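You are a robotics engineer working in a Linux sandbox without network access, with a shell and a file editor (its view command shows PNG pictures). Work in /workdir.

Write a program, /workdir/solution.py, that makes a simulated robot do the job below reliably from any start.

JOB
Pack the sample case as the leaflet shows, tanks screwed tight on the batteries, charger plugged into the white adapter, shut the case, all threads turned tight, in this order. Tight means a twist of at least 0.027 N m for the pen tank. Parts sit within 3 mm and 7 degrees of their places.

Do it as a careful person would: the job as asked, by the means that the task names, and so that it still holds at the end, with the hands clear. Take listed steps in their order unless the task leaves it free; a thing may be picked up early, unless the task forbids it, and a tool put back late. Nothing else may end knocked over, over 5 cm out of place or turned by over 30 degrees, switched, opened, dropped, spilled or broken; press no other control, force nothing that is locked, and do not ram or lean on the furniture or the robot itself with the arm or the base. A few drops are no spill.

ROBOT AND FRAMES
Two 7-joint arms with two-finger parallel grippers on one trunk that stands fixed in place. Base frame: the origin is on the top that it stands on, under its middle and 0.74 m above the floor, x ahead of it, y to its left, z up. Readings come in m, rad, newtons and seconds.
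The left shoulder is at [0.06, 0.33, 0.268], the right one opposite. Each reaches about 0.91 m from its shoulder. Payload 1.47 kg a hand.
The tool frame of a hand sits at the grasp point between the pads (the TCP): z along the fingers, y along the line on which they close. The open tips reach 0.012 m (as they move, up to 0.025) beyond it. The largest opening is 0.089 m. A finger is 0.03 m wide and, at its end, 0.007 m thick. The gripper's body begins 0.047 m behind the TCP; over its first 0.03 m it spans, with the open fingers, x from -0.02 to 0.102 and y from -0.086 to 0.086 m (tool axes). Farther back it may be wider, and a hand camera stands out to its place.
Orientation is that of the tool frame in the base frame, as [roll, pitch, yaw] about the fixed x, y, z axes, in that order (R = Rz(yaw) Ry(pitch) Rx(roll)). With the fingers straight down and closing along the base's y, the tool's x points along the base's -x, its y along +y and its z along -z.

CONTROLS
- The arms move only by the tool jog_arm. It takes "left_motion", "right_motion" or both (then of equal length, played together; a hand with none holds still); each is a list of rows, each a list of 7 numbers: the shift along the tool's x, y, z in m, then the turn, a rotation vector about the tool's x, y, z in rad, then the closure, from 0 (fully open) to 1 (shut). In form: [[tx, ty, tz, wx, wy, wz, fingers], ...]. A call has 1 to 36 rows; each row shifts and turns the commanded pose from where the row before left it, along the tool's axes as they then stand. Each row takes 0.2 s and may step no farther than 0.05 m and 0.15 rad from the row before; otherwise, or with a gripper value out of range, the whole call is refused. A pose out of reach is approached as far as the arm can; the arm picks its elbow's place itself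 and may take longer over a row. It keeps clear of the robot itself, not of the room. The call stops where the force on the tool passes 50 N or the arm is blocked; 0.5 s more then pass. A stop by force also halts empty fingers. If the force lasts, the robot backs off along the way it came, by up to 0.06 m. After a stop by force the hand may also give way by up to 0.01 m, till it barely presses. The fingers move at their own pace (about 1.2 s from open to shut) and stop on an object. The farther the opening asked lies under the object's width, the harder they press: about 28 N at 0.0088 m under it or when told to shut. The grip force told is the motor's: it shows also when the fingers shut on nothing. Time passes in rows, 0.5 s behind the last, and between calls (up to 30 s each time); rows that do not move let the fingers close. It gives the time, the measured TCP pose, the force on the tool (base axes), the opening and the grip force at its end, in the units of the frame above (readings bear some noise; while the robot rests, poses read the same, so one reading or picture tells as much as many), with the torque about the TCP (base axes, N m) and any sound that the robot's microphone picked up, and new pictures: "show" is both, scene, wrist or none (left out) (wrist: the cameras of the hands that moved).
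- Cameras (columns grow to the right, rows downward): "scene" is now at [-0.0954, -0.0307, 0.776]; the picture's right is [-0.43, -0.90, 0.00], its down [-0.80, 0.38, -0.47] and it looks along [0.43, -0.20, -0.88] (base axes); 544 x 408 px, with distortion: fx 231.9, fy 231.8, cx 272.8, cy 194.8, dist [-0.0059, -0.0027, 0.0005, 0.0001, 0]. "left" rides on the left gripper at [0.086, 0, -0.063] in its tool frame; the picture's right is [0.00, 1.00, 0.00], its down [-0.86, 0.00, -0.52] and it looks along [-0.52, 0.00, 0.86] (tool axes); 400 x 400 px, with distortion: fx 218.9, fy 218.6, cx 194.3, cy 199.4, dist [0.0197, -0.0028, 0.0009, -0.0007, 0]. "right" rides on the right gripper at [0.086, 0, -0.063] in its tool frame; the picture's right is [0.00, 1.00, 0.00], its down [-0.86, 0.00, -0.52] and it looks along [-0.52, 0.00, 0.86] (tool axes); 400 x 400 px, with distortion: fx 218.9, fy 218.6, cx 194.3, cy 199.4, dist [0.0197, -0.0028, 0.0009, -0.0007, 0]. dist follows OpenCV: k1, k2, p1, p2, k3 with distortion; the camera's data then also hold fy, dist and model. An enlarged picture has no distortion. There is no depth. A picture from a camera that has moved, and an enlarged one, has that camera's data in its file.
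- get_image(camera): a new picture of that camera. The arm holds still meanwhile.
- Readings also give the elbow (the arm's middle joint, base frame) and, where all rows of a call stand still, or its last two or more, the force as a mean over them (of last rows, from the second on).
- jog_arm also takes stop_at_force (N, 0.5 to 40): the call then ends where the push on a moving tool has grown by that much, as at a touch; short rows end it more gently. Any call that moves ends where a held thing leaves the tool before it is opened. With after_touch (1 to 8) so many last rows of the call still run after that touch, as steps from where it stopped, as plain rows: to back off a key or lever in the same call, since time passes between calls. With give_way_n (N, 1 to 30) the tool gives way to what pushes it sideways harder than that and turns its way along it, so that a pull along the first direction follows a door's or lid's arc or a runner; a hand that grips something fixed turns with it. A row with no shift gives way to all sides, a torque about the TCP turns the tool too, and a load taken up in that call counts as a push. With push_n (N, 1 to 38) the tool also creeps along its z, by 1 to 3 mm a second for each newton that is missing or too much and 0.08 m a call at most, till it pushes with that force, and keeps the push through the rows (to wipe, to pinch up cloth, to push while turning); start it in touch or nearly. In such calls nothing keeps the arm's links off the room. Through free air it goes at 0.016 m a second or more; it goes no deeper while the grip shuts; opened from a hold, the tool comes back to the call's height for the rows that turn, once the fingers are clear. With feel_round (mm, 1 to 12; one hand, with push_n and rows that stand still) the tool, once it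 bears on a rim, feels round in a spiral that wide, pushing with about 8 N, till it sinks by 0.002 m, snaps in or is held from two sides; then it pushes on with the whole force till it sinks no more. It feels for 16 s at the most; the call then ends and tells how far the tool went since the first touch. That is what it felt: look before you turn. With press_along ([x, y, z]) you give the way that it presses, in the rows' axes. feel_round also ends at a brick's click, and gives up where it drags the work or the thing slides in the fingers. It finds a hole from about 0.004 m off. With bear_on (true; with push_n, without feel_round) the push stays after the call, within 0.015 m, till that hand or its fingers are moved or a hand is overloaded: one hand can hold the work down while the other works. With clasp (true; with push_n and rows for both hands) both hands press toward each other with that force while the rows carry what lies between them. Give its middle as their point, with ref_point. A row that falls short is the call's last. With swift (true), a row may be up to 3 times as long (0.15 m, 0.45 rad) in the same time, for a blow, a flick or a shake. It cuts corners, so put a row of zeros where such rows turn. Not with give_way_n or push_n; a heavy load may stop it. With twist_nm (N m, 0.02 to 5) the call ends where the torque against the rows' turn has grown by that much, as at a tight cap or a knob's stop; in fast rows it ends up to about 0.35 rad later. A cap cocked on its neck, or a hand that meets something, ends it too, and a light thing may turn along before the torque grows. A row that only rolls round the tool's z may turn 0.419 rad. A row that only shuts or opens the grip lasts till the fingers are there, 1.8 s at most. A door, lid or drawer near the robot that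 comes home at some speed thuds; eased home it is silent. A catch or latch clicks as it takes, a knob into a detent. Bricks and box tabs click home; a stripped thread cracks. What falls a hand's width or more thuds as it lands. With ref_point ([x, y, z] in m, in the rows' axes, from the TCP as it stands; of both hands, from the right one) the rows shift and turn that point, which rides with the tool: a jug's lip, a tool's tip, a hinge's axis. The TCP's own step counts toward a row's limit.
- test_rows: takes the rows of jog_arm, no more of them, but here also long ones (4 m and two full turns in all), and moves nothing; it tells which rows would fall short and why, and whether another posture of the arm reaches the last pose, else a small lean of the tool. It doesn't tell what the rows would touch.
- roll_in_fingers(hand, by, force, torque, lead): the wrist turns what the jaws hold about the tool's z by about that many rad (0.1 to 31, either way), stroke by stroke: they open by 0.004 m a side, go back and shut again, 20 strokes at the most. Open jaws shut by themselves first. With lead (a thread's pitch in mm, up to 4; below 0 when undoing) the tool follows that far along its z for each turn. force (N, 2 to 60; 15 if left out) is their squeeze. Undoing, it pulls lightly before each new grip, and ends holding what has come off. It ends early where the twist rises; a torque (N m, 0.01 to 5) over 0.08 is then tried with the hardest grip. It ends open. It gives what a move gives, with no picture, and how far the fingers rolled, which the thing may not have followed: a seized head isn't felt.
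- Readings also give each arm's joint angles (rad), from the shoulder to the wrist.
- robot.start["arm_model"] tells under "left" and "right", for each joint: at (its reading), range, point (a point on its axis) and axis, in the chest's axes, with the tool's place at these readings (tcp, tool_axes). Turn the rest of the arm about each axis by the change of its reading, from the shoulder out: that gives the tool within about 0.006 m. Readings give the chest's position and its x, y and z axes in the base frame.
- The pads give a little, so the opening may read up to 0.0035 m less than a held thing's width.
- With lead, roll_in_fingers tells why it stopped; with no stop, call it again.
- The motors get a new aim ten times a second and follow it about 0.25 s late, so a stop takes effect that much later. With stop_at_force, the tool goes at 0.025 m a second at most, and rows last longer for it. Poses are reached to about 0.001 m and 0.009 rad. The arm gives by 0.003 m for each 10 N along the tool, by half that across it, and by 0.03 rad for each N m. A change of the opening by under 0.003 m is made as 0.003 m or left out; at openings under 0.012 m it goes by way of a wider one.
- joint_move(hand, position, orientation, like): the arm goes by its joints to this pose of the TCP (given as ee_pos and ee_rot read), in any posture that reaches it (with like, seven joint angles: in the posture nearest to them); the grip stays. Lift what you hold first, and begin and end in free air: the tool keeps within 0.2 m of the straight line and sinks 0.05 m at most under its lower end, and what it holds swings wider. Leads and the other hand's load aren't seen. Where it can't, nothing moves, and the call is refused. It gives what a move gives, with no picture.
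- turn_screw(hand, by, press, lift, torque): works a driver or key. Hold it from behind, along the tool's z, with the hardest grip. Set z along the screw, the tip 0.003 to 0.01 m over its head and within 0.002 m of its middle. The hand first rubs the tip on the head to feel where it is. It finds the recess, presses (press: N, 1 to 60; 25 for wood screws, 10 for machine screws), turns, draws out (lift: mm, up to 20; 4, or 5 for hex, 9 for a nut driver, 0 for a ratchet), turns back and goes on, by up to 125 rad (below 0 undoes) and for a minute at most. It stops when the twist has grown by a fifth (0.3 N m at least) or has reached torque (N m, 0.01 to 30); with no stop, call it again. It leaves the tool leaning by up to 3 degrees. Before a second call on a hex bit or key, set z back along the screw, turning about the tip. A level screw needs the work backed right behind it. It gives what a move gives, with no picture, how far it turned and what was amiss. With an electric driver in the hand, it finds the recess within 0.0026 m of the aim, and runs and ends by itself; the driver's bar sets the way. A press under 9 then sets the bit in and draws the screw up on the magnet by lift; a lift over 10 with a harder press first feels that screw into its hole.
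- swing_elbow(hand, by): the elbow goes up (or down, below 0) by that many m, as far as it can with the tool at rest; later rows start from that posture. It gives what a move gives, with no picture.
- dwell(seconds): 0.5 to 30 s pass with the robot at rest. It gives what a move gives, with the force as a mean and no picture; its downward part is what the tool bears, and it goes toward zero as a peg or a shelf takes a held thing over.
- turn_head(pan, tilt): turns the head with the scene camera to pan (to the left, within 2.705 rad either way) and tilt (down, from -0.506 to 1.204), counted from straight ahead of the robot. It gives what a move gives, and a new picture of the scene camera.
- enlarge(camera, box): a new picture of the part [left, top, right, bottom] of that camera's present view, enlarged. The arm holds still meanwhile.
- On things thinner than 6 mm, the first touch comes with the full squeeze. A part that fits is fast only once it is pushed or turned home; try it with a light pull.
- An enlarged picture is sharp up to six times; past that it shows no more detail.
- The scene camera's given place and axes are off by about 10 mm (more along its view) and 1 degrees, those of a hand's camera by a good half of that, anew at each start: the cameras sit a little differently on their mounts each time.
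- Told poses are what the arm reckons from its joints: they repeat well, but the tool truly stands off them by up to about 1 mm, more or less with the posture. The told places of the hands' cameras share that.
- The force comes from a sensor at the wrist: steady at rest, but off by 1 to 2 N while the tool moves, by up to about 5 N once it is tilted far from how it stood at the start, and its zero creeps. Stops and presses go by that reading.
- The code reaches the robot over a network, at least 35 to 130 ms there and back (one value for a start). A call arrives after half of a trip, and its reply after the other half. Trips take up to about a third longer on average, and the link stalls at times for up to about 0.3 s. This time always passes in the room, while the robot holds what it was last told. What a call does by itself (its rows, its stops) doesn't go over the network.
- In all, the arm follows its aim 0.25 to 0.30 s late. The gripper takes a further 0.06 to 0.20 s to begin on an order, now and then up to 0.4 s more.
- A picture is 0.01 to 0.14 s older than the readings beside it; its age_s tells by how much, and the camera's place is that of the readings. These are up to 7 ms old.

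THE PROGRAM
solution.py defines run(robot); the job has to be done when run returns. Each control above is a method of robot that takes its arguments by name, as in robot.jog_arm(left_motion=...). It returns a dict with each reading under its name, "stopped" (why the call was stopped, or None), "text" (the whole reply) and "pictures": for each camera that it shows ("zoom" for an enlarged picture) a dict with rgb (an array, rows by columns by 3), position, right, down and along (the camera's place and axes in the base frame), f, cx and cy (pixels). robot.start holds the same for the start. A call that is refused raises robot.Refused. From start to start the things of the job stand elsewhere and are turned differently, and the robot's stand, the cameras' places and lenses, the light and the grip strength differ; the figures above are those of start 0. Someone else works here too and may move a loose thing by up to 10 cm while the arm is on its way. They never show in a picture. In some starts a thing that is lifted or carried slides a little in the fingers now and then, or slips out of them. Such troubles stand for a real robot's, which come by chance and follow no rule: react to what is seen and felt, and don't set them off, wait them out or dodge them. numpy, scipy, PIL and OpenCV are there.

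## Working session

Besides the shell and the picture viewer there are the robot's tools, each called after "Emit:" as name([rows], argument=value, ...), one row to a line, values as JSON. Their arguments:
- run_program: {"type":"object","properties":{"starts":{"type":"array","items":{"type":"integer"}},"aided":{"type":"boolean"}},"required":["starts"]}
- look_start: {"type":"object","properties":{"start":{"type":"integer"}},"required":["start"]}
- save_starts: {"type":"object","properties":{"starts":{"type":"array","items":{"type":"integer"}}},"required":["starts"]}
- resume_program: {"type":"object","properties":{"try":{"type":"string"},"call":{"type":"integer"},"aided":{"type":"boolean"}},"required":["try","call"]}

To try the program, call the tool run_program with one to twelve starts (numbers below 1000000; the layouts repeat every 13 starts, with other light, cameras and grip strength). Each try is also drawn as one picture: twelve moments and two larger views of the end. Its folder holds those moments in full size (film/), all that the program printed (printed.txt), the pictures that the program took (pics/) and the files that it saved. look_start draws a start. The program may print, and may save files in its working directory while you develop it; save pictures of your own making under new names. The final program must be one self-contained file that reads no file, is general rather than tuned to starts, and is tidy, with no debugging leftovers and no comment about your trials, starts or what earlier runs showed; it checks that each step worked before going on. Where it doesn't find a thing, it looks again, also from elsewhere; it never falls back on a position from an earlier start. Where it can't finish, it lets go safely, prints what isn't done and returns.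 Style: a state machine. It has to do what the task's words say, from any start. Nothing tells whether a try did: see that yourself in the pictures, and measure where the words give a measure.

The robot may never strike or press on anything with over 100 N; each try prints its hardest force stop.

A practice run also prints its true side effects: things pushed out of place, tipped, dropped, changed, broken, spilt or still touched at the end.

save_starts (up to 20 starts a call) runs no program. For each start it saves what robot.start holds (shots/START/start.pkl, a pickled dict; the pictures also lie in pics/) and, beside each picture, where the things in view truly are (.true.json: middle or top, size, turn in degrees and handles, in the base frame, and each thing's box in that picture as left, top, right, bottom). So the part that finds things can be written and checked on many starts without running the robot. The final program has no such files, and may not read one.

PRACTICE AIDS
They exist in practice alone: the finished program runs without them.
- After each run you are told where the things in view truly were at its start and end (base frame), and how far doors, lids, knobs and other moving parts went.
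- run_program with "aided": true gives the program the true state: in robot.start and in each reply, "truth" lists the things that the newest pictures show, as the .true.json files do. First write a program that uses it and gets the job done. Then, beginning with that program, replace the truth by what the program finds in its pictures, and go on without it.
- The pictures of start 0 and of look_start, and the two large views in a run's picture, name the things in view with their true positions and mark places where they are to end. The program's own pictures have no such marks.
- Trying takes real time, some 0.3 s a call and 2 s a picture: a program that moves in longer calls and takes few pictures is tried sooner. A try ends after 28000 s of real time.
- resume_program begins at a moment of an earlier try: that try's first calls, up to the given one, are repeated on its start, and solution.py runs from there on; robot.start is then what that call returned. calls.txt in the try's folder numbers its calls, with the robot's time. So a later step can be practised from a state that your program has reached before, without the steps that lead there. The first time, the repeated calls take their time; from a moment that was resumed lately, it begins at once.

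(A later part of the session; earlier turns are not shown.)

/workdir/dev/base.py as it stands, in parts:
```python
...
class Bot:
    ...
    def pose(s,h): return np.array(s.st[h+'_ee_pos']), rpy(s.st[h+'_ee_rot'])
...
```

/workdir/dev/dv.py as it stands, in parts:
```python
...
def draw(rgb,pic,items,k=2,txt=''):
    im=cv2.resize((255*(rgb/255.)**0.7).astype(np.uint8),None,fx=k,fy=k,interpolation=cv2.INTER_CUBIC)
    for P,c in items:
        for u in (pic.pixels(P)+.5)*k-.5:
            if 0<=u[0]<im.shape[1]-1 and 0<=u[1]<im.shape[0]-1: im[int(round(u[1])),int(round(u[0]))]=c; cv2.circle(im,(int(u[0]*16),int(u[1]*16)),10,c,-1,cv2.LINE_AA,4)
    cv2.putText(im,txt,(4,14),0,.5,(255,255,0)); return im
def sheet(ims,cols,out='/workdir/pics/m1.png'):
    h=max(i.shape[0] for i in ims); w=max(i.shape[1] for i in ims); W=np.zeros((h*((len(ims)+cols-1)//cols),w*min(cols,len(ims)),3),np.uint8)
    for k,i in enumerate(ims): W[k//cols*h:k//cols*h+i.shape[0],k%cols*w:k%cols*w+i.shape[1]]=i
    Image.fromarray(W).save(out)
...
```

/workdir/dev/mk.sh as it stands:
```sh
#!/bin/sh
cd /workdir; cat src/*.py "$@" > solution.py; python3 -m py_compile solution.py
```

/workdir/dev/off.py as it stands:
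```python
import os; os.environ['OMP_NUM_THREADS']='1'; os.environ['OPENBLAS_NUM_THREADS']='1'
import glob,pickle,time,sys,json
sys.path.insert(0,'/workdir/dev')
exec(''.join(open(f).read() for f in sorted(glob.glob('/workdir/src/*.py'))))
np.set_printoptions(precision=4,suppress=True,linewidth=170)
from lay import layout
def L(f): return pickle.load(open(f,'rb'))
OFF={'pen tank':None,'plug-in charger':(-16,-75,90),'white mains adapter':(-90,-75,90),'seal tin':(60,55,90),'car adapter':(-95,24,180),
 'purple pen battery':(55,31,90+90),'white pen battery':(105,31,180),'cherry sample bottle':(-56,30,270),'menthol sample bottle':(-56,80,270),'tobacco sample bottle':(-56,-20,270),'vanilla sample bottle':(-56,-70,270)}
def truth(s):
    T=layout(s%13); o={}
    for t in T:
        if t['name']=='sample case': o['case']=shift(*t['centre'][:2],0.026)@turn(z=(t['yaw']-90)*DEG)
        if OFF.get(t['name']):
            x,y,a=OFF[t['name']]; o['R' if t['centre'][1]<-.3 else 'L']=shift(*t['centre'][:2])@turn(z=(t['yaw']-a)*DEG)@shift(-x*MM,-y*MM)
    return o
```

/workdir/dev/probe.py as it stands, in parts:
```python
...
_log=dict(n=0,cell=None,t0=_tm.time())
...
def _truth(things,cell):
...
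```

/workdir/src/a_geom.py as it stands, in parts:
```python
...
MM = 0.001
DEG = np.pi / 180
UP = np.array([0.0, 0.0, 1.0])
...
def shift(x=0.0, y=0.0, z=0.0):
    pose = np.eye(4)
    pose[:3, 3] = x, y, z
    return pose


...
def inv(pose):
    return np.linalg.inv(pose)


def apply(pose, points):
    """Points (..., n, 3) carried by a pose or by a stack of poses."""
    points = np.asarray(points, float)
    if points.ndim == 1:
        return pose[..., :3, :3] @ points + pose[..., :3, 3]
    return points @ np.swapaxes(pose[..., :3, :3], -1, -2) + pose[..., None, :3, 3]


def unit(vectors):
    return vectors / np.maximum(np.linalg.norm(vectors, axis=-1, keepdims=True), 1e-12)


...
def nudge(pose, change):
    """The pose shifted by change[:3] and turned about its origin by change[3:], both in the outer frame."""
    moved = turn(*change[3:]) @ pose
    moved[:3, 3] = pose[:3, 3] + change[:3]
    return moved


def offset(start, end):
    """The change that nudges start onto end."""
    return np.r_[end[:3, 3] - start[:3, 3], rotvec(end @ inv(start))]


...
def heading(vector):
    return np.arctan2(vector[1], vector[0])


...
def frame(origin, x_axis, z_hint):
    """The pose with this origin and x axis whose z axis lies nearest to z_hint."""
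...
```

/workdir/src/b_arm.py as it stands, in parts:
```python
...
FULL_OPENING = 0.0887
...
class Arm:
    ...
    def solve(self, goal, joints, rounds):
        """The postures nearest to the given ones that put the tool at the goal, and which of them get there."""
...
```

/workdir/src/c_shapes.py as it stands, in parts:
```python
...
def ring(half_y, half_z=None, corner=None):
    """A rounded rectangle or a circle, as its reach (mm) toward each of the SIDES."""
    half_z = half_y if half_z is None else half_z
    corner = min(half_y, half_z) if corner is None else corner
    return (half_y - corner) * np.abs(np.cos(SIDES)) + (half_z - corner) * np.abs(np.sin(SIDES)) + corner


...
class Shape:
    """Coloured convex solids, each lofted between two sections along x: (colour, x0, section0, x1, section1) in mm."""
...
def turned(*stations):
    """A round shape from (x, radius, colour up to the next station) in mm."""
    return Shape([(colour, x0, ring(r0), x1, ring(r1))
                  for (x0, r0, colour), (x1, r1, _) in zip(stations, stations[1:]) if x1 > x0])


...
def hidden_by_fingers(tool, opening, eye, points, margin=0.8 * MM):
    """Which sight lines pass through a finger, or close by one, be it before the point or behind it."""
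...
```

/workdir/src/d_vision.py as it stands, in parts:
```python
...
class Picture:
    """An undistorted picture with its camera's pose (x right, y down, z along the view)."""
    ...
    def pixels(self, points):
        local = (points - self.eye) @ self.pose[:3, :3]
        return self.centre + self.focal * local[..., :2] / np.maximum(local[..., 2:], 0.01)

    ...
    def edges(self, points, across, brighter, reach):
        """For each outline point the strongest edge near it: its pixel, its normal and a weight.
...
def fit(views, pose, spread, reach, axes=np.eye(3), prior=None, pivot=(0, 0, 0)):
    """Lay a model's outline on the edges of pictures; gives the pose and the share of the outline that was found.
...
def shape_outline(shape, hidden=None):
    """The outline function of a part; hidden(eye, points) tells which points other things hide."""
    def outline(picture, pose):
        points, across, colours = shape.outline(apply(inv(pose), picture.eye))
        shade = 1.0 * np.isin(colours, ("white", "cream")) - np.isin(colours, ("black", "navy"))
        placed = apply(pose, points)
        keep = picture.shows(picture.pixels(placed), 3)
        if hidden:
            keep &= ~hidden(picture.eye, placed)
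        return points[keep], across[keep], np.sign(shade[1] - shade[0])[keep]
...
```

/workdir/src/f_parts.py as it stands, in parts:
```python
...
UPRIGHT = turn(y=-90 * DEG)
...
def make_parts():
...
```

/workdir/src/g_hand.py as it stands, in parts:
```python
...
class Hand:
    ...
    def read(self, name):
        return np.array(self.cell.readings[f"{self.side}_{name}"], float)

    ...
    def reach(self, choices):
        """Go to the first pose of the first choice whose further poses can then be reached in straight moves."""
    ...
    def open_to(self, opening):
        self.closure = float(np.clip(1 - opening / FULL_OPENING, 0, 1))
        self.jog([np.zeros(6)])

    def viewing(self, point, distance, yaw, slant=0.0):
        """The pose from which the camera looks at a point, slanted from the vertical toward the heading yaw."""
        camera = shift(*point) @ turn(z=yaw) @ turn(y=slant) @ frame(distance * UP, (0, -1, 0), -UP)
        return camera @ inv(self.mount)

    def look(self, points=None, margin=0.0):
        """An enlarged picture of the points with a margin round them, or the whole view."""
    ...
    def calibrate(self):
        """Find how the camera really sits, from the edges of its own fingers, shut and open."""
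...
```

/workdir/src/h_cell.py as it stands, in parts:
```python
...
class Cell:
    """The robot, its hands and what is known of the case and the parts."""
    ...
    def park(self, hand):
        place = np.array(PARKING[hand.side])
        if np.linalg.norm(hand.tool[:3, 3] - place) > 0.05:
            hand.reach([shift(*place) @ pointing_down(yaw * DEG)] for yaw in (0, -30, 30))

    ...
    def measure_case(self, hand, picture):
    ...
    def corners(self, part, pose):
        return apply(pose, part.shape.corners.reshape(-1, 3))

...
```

View /workdir/runs/014_start3/film.png

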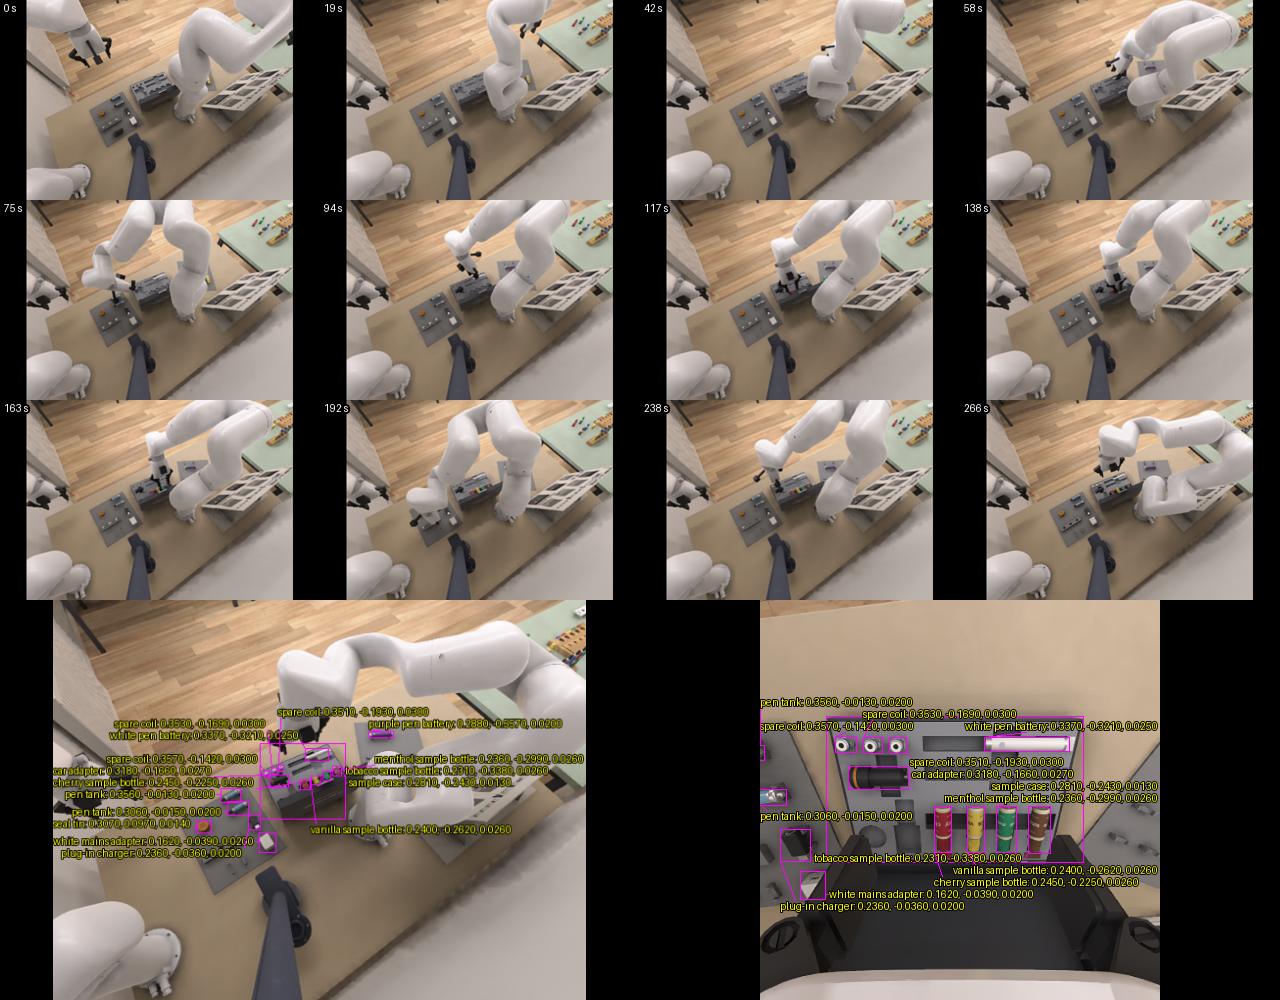

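```bash
cd /workdir && cat > dev/ov.py <<'E'
exec(open('/workdir/dev/dv.py').read())
PARTS=make_parts()
def view(run,n):
    d=L(f'/workdir/runs/{run}/v{n:03d}.pkl'); return d,Picture(d['shot'],d['pose'])
def overlay(run,n,name=None,k=1.5,refit=True,crop=False):
    d,p=view(run,n); name=name or d['job']; part=PARTS[name]
    held=[h for h in d['held'].values() if h[0]==name]
    T=held[0][2]@held[0][1] if held else d['parts'][name][0]
    hid=lambda e,P: hidden_by_fingers(d['tool'],d['opening'],e,P)
    o=shape_outline(part.shape,hid); q=0
    if refit: T,q=fit([(p,o)],T,[3*MM,3*MM,.5*MM,.01,.01,.05],2.5*MM,pivot=part.shape.middle)
    return draw(d['shot']['rgb'],p,[(apply(T,o(p,T)[0]),(255,0,0))],k,f'{n} {d["by"]} {q:.2f}')
if __name__=='__main__':
    run=sys.argv[1]; sheet([overlay(run,int(n)) for n in sys.argv[2:]],3)
E
python3 dev/ov.py 014_start3 11 12 13 15 16 17
```

```text
(no output)
```

View /workdir/pics/m1.png

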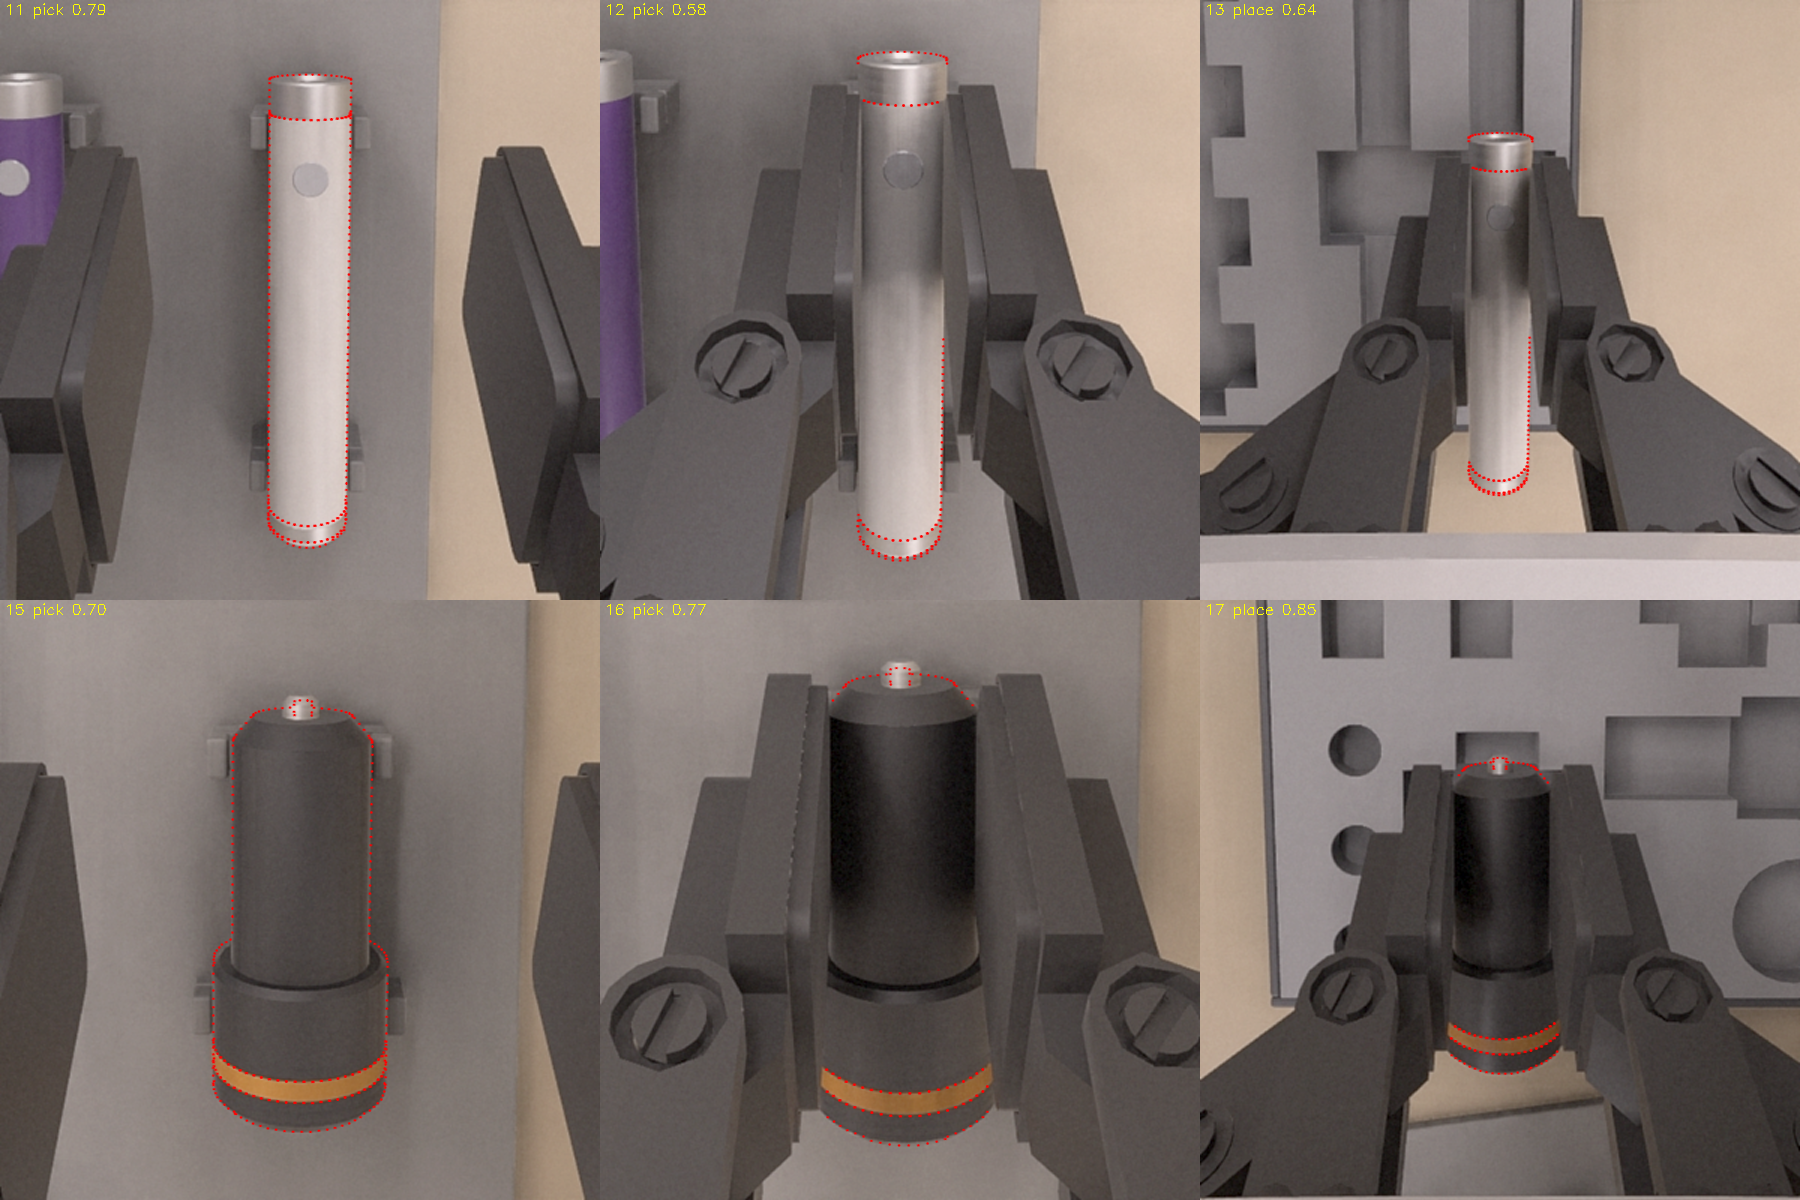

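```bash
cd /workdir && cat > dev/e3.py <<'E'
def survey(c):
    Lh,Rh=c.hands['left'],c.hands['right']
    for h in(Rh,Lh): c.park(h); h.calibrate()
    for h,pts in((Lh,[(0.26,0.05)]),(Rh,[(0.24,-0.55),(0.29,-0.25)])):
        h.open_to(FULL_OPENING)
        for x,y in pts:
            h.reach([h.viewing((x,y,0.02),0.34,D*DEG,S*DEG)] for S in(30,40) for D in(0,-20,20)); p=h.look(np.array([[x+a,y+b,0.02] for a in(-.19,.19) for b in(-.19,.19)])); _truth(_log['truth'],c)
        if h is Lh: c.park(h)
    c.measure_case(Rh,p)
def run(robot):
    c=Cell(robot); Lh,Rh=c.hands['left'],c.hands['right']; survey(c)
    for n in ['purple battery','red bottle','car adapter','tank 1','charger','adapter','coil 1','tin']:
        p=c.parts[n]; _log['job']=n; h=Rh if p.pose[1,3]<-.3 else Lh; c.park(h.other)
        ax=heading(p.pose[:3,0]) if abs(p.pose[2,0])<.5 else 0; mid=apply(p.pose,p.shape.middle); got=[]
        for a,s,d in[(0,40,.17),(90,40,.17),(180,40,.17),(270,40,.17),(45,25,.15),(135,25,.15),(225,25,.15),(315,25,.15)]+([(0,65,.22),(180,65,.22)] if n in('charger','adapter','tank 1') else[]):
            if np.cos(ax+a*DEG)<-.5 and s<60 and n not in('charger',): continue
            try: h.reach([[h.viewing(mid,d,ax+a*DEG,s*DEG)]]); got.append((h.look(c.corners(p,p.pose),.006).n,a,s))
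            except Trouble as e: pass
        print(n,got)
E
dev/mk.sh dev/probe.py dev/e3.py
```

```text
(no output)
```

Emit:
run_program(starts=[7], aided=true)

```text
start 7: the program ran to its end; ended at 178 s after 146 calls; force stops 0; side effects: none; picture: runs/015_start7/film.png
truly, at the start (base frame, m): sample case middle [0.3, -0.206, 0.013], turned 88.0 degrees; white pen battery middle [0.353, -0.453, 0.02], turned -175.0 degrees; purple pen battery middle [0.303, -0.458, 0.02], turned -175.0 degrees; tobacco sample bottle middle [0.198, -0.519, 0.02], turned -85.0 degrees; menthol sample bottle middle [0.188, -0.42, 0.02], turned -85.0 degrees; vanilla sample bottle middle [0.203, -0.569, 0.02], turned -85.0 degrees; cherry sample bottle middle [0.193, -0.469, 0.02], turned -85.0 degrees; white mains adapter middle [0.154, 0.009, 0.02], turned 96.0 degrees; car adapter middle [0.139, 0.107, 0.02], turned -174.0 degrees; spare coil middle [0.199, 0.169, 0.02], turned 96.0 degrees; seal tin middle [0.289, 0.154, 0.014], turned 96.0 degrees; pen tank middle [0.346, 0.048, 0.02], turned -174.0 degrees; pen tank middle [0.296, 0.042, 0.02], turned -174.0 degrees; plug-in charger middle [0.228, 0.016, 0.02], turned 96.0 degrees; sample case leaflet middle [-0.051, -0.613, 0.133], turned 87.0 degrees; sample case lid middle [0.178, -0.202, 0.112], turned to 100.0 degrees (shut 0.0, open 100.0)
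truly, at the end (base frame, m): sample case middle [0.3, -0.206, 0.013], turned 88.0 degrees; white pen battery middle [0.353, -0.453, 0.02], turned -175.0 degrees; purple pen battery middle [0.303, -0.458, 0.02], turned -175.0 degrees; tobacco sample bottle middle [0.198, -0.519, 0.02], turned -85.0 degrees; menthol sample bottle middle [0.188, -0.42, 0.02], turned -85.0 degrees; vanilla sample bottle middle [0.203, -0.569, 0.02], turned -85.0 degrees; cherry sample bottle middle [0.193, -0.469, 0.02], turned -85.0 degrees; white mains adapter middle [0.154, 0.009, 0.02], turned 96.0 degrees; car adapter middle [0.139, 0.107, 0.02], turned -174.0 degrees; seal tin middle [0.289, 0.154, 0.014], turned 96.0 degrees; pen tank middle [0.346, 0.048, 0.02], turned -174.0 degrees; pen tank middle [0.296, 0.042, 0.02], turned -174.0 degrees; plug-in charger middle [0.228, 0.016, 0.02], turned 96.0 degrees; parts board middle [0.236, 0.093, 0.009], turned 96.0 degrees; parts board middle [0.252, -0.494, 0.009], turned 95.0 degrees; sample case lid middle [0.178, -0.202, 0.112], turned to 100.0 degrees (shut 0.0, open 100.0)
truly, parts that move: sample case lid turns from 0 (shut) to 100 (open) degrees: 100 at the start, 100 to 100 on the way, 100 at the end
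    fit v001 calibrate [2.09 2.64 2.37] [-0.38  0.03  0.  ] 1.00
    fit v003 calibrate [2.23 2.63 1.99] [-0.45  0.39 -0.05] 0.91
    fit v004 calibrate [-11.63  -4.04  11.49] [-0.4  -0.1   0.43] 1.00
    fit v006 calibrate [-11.39  -4.01  11.23] [-0.44 -0.03  0.34] 0.96
    fit v009 measure_case [-0.35 -0.01 -0.05] [ 0.02 -0.05  0.18] 1.00
purple battery [(10, 0, 40), (11, 180, 40), (12, 270, 40), (13, 225, 25), (14, 315, 25)]
red bottle [(15, 90, 40), (16, 180, 40)]
car adapter [(17, 0, 40), (18, 135, 25)]
tank 1 [(19, 0, 40), (20, 180, 40), (21, 270, 40), (22, 225, 25), (23, 315, 25), (24, 0, 65), (25, 180, 65)]
charger [(26, 0, 40), (27, 90, 40), (28, 180, 40), (29, 270, 40), (30, 45, 25), (31, 135, 25), (32, 225, 25), (33, 180, 65)]
adapter [(34, 180, 65)]
coil 1 [(35, 0, 40), (36, 90, 40), (37, 270, 40), (38, 45, 25)]
tin [(39, 0, 40), (40, 90, 40), (41, 270, 40), (42, 45, 25), (43, 315, 25)]
```

```bash
cd /workdir && python3 - <<'E'
exec(open('/workdir/dev/ov.py').read().split("if __name__")[0])
sheet([overlay('015_start7',n,k=1.25) for n in(19,21,24,25,26,27,28,33,34,35,38,39)],4)
E
```

```text
(no output)
```

View /workdir/pics/m1.png

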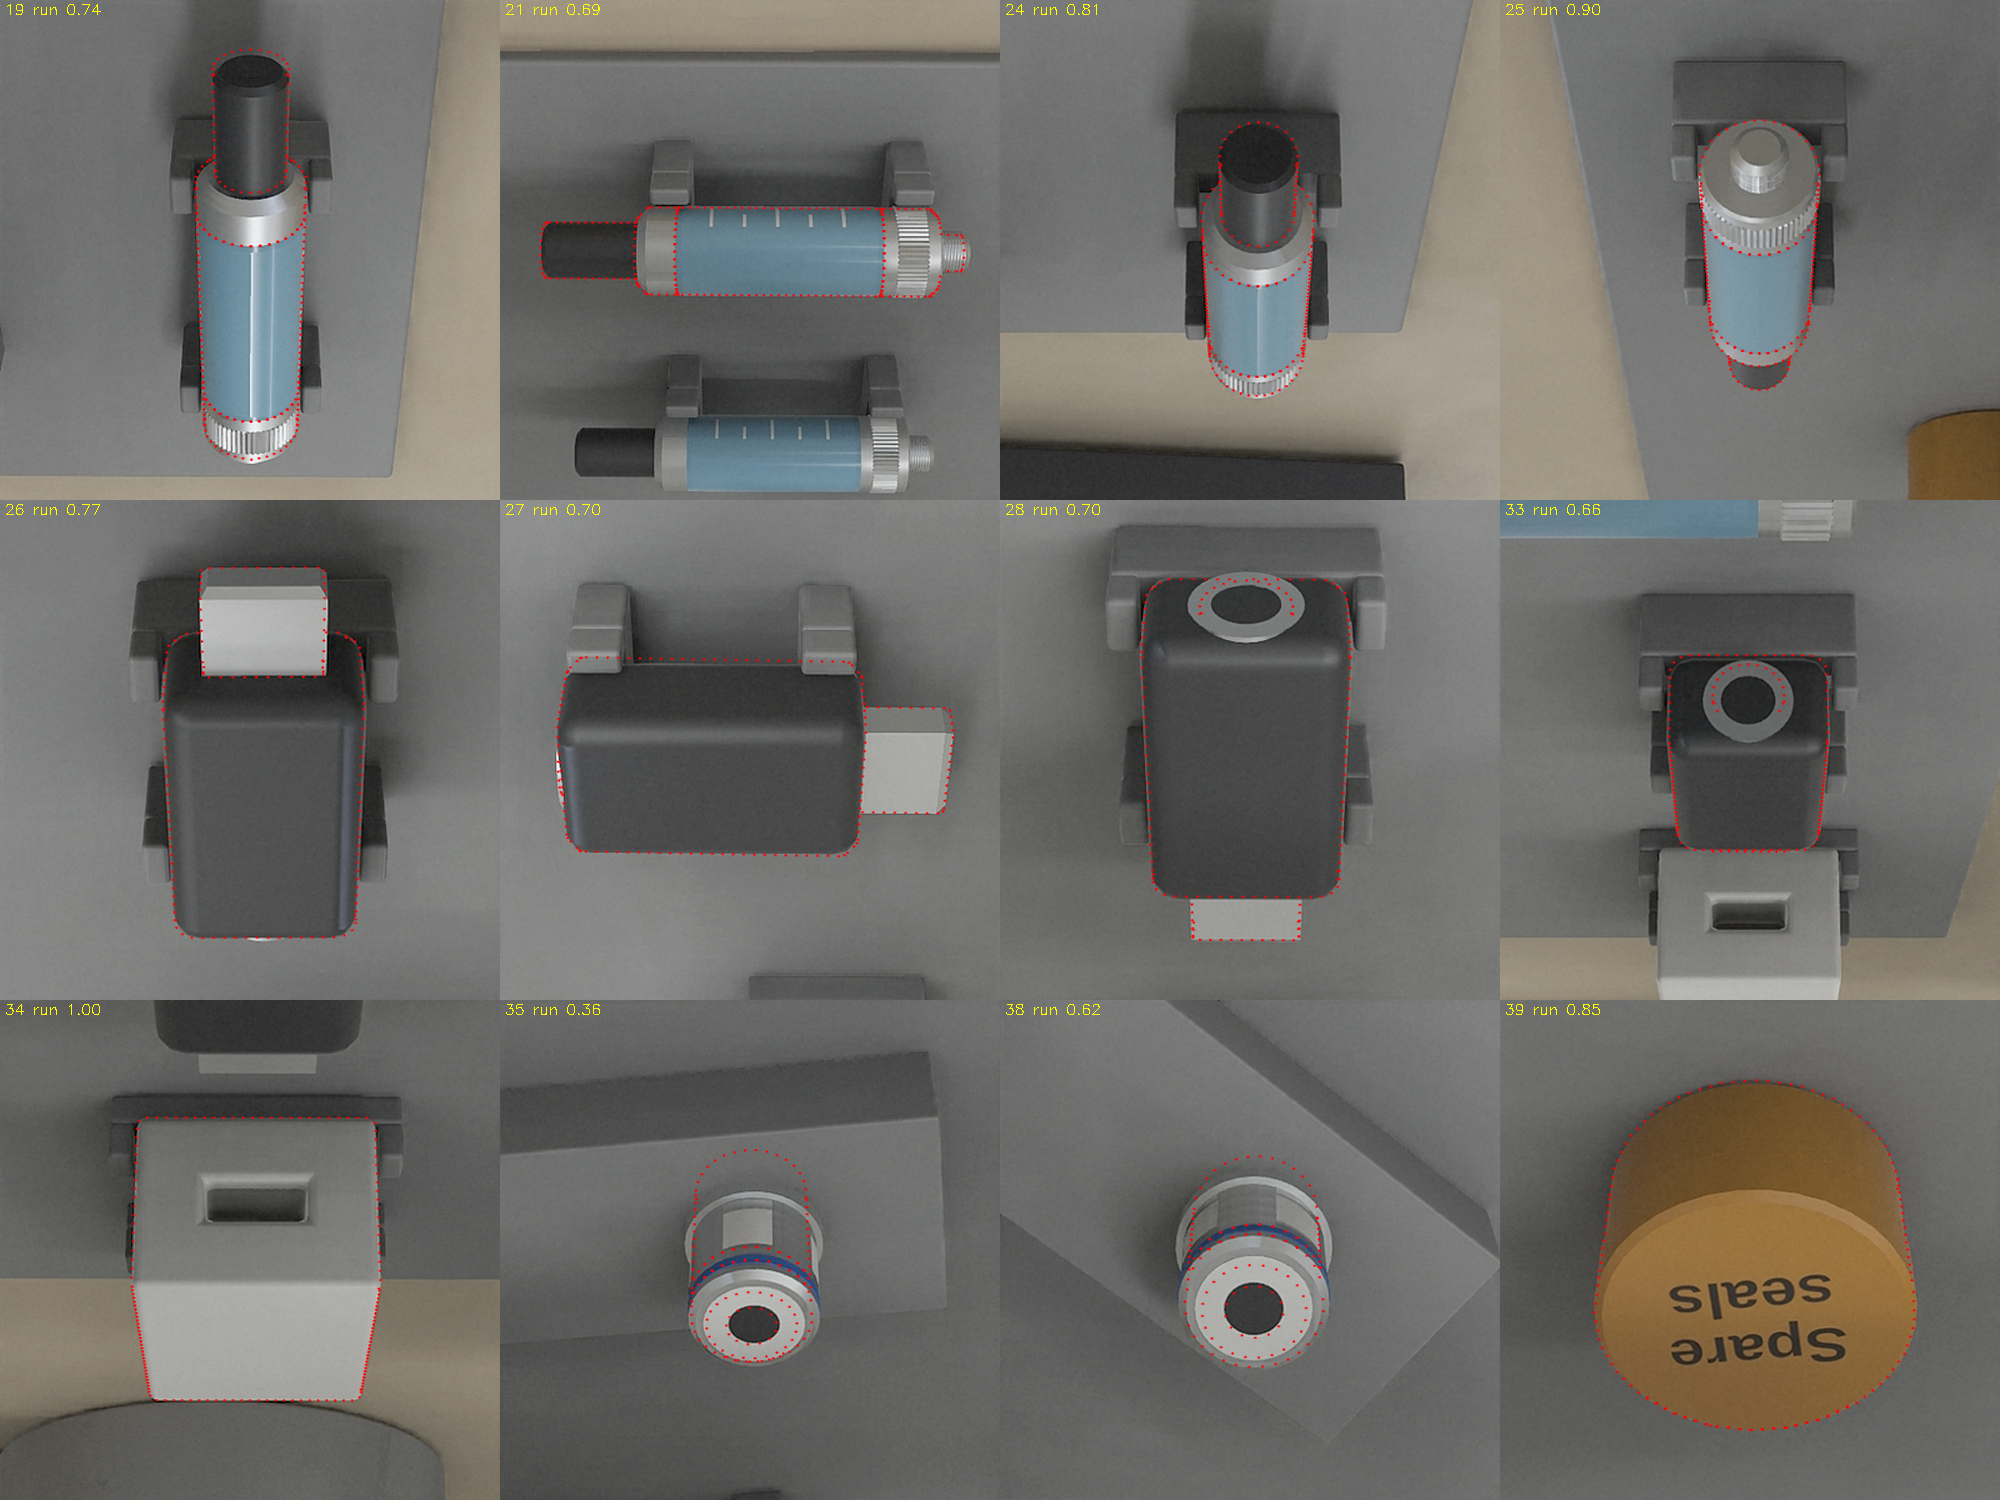

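```bash
cd /workdir && cat > dev/dims.py <<'E'
exec(open('/workdir/dev/ov.py').read().split("if __name__")[0])
from scipy.spatial import cKDTree
from scipy.optimize import least_squares
def blk(c,x0,x1,hy,hz,r):
    st=[(r*(1-np.cos(a)),r*(1-np.sin(a))) for a in np.radians([12,45,78])]
    sec=lambda k: ring(hy-k,hz-k,r-k); S=[(x0+a,sec(b)) for a,b in st]+[(x1-a,sec(b)) for a,b in st[::-1]]
    return Shape([(c,a,s,b,t) for (a,s),(b,t) in zip(S,S[1:])])
M=dict(
tank=(dict(st=4.5,sr=2.9,c0=1,r=7,a=9,b=41.5,e=48,c1=1.5,mr=4.5,L=63,c2=.7),lambda st,sr,c0,r,a,b,e,c1,mr,L,c2: turned((-st,sr-.9,'metal'),(-st+.9,sr,'metal'),(0,sr,None),(0,r-c0,'metal'),(c0,r,'metal'),(a,r,'blue'),(b,r,'metal'),(e-c1,r,'metal'),(e,r-c1,None),(e,mr,'black'),(L-c2,mr,'black'),(L,mr-c2,None)),[('015_start7',n) for n in range(19,26)]),
battery=(dict(L=82,c=1.5,a=77,b=6,r=7,c0=.5),lambda L,c,a,b,r,c0: turned((-L,r-c,'metal'),(-L+c,r,'metal'),(-a,r,'purple'),(-b,r,'metal'),(-c0,r,'metal'),(0,r-c0,None)),[('015_start7',n) for n in range(10,15)]+[('014_start3',11)]),
bottle=(dict(c=1.5,r=9.5,a=4,b=37,s=40,t=42.5,cr=7.25,u=59,L=62,er=5.5),lambda c,r,a,b,s,t,cr,u,L,er: turned((0,r-c,'cream'),(c,r,'cream'),(a,r,'red'),(b,r,'cream'),(s,r,'cream'),(t,cr,'red'),(u,cr,'red'),(L,er,None)),[('015_start7',15),('015_start7',16)]+[('014_start3',n) for n in(19,23,27,31)]),
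car=(dict(c=1.5,R=12.5,a=5,b=8,h=20.5,r=9.8,s=52.5,t=56,tr=7,pr=2,L=59),lambda c,R,a,b,h,r,s,t,tr,pr,L: turned((0,R-c,'black'),(c,R,'black'),(a,R,'orange'),(b,R,'black'),(h-1,R,'black'),(h,R-1,None),(h,r,'black'),(s,r,'black'),(t,tr,None),(t,pr,'metal'),(L-.5,pr,'metal'),(L,pr-.5,None)),[('015_start7',17),('015_start7',18),('014_start3',15)]),
charger=(dict(L=33,hy=10,hz=6.5,r=2.5,R=5.5,dr=3.3,pl=10,py=6,pz=2.25),lambda L,hy,hz,r,R,dr,pl,py,pz: blk('black',-L,0,hy,hz,r)+turned((-L-.4,R,'metal'),(-L+1,R,None))+turned((-L-.45,dr,'black'),(-L,dr,None))+Shape([('white',-.1,ring(py,pz,0),pl-.8,ring(py,pz,0)),('white',pl-.8,ring(py,pz,0),pl,ring(py-.6,pz-.6,0))]),[('015_start7',n) for n in range(26,34)]),
tin=(dict(r=16,h=20,c=1),lambda r,h,c: turned((0,r-.5,'orange'),(.5,r,'orange'),(h-c,r,'orange'),(h,r-c,None)),[('015_start7',n) for n in range(39,44)]),
coil=(dict(r=6,a=17,b=18.5,H=21,c=.8,wr=4.8,dr=2.3),lambda r,a,b,H,c,wr,dr: turned((a-1,r,'metal'),(a,r,'navy'),(b,r,'metal'),(H-c,r,'metal'),(H,r-c,None))+turned((H-1,wr,'white'),(H+.05,wr,None))+turned((H-1,dr,'black'),(H+.1,dr,None)),[('015_start7',n) for n in range(35,39)]+[('014_start3',n) for n in(35,39,43)]))
def calib(key):
    p0,mk,vs=M[key]; names=list(p0); x=np.array([p0[k] for k in names],float); V=[]
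    for run,n in vs:
        d,p=view(run,n); T=d['parts'][d['job']][0]; mid=apply(T,PARTS[d['job']].shape.middle)
        if key not in('tin','coil'): T=frame(T[:3,3]*(1,1,0)+(0,0,.02),T[:3,0]*(1,1,0),UP)
        else: T=shift(*T[:2,3],.004 if key=='tin' else .0092)@UPRIGHT
        V.append([d,p,T,T.copy()])
    for it,reach in enumerate((2,1,.6,.4,.4)):
        S=mk(*x); E=[]
        for v in V:
            d,p,T,T0=v; o=shape_outline(S,lambda e,P: hidden_by_fingers(d['tool'],d['opening'],e,P))
            T,q=fit([(p,o)],T,[3*MM,3*MM,.4*MM,.004,.004,.05],reach*MM,pivot=S.middle,prior=T0); v[2]=T
            P,A,B=o(p,T); dens=p.focal/np.linalg.norm(T[:3,3]-p.eye); E.append((*p.edges(apply(T,P),A@T[:3,:3].T,B,max(2,reach*MM*dens)),dens*MM,q))
        def res(x,k,T):
            p=V[k][1]; P,A,_=x.outline(apply(inv(T),p.eye),.4*MM); u=p.pixels(apply(T,P)); px,n,w,dn,_=E[k]
            nn=unit(p.pixels(apply(T,P+1e-4*A))-u); j=cKDTree(np.c_[np.r_[u,u],np.r_[nn,-nn]*3*dn]).query(np.c_[px,n*3*dn])[1]%len(u)
            return ((u[j]-px)*n).sum(1)/dn
        H=np.zeros((len(x)+6*len(V),)*2); g=np.zeros(len(H)); Ss=[mk(*(x+.05*e)) for e in np.eye(len(x))]; rms=[]
        for k,v in enumerate(V):
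            T=v[2]; r=res(S,k,T); J=np.zeros((len(r),len(H))); sl=slice(len(x)+6*k,len(x)+6*k+6); sc=np.array([MM]*3+[.01]*3); pv=shift(*S.middle)
            J[:,:len(x)]=np.array([res(s,k,T)-r for s in Ss]).T/.05; J[:,sl]=np.array([res(S,k,nudge(T@pv,e*sc*.05)@inv(pv))-r for e in np.eye(6)]).T/.05
            w=E[k][2]/(1+(r/max(.1,reach/4))**2)**2/.1**2*(np.abs(J).max(1)<3)*.3; H+=J.T@(J*w[:,None]); g+=J.T@(w*r); rms.append(np.median(np.abs(r)))
            pr=np.diag(1/np.array([3,3,.4,.4,.4,5])**2); H[sl,sl]+=pr; g[sl]+=pr@(offset(v[3]@pv,T@pv)/sc)
        H[:len(x),:len(x)]+=np.eye(len(x))/1.; dx=-np.linalg.solve(H,g); x=x+np.clip(dx[:len(x)],-1,1)
    sd=np.sqrt(np.diag(np.linalg.inv(H)))
    print(key,' '.join(f'{k}={a:.2f}({b:.2f})' for k,a,b in zip(names,x,sd))); print('   share',[round(e[4],2) for e in E],'dz',[round((apply(v[2],S.middle)-apply(v[3],S.middle))[2]/MM,2) for v in V])
    S=mk(*x); return [draw(v[0]['shot']['rgb'],v[1],[(apply(v[2],shape_outline(S)(v[1],v[2])[0]),(255,0,0))],1.25) for v in V[:2]]
sheet(sum([calib(k) for k in sys.argv[1:]],[]),4)
E
time python3 dev/dims.py tank battery bottle car charger coil tin
```

```text
tank st=4.65(0.11) sr=2.90(0.12) c0=0.74(0.10) r=7.10(0.01) a=9.18(0.08) b=41.21(0.09) e=47.31(0.11) c1=1.60(0.07) mr=4.51(0.02) L=62.34(0.12) c2=0.67(0.07)
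   share [np.float64(0.89), np.float64(0.9), np.float64(0.92), np.float64(0.91), np.float64(0.94), np.float64(0.84), np.float64(0.91)] dz [np.float64(-0.09), np.float64(0.27), np.float64(-0.16), np.float64(0.24), np.float64(0.11), np.float64(-0.07), np.float64(-0.43)]
battery L=82.18(0.11) c=1.01(0.09) a=78.31(0.10) b=6.11(0.04) r=6.97(0.01) c0=0.48(0.05)
   share [np.float64(0.96), np.float64(0.9), np.float64(0.71), np.float64(0.73), np.float64(0.72), np.float64(0.93)] dz [np.float64(0.37), np.float64(0.19), np.float64(-1.14), np.float64(0.3), np.float64(0.03), np.float64(0.42)]
bottle c=1.44(0.06) r=9.53(0.01) a=4.20(0.06) b=36.25(0.08) s=39.71(0.10) t=42.24(0.09) cr=7.36(0.04) u=59.61(0.15) L=62.37(0.15) er=4.75(0.26)
   share [np.float64(0.91), np.float64(0.92), np.float64(0.95), np.float64(0.96), np.float64(0.94), np.float64(0.91)] dz [np.float64(0.02), np.float64(0.36), np.float64(-0.03), np.float64(0.37), np.float64(0.3), np.float64(0.34)]
car c=1.69(0.09) R=12.42(0.03) a=5.26(0.07) b=8.01(0.07) h=20.15(0.09) r=9.52(0.03) s=52.19(0.11) t=55.31(0.12) tr=6.82(0.09) pr=2.38(0.08) L=57.97(0.13)
   share [np.float64(0.91), np.float64(0.83), np.float64(0.79)] dz [np.float64(0.19), np.float64(-0.01), np.float64(-0.26)]
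charger L=33.58(0.06) hy=9.88(0.02) hz=6.85(0.05) r=2.56(0.06) R=5.56(0.03) dr=3.35(0.03) pl=9.87(0.07) py=6.08(0.03) pz=2.32(0.06)
   share [np.float64(0.81), np.float64(0.65), np.float64(0.93), np.float64(0.64), np.float64(0.77), np.float64(0.73), np.float64(0.65), np.float64(0.93)] dz [np.float64(0.0), np.float64(-0.53), np.float64(0.18), np.float64(-0.19), np.float64(0.31), np.float64(0.84), np.float64(0.24), np.float64(-0.12)]
coil r=5.98(0.02) a=17.42(0.26) b=19.72(0.26) H=21.34(0.24) c=0.32(0.03) wr=5.02(0.03) dr=2.53(0.02)
   share [np.float64(0.83), np.float64(0.78), np.float64(0.84), np.float64(0.78), np.float64(0.64), np.float64(0.65), np.float64(0.64)] dz [np.float64(-0.32), np.float64(-0.21), np.float64(-0.3), np.float64(0.48), np.float64(0.17), np.float64(0.2), np.float64(0.1)]
tin r=15.96(0.02) h=19.82(0.09) c=1.10(0.05)
   share [np.float64(0.85), np.float64(0.85), np.float64(0.85), np.float64(0.87), np.float64(0.87)] dz [np.float64(0.1), np.float64(-0.02), np.float64(0.13), np.float64(-0.03), np.float64(-0.28)]
real	0m19.691s
user	0m18.823s
sys	0m0.841s
```

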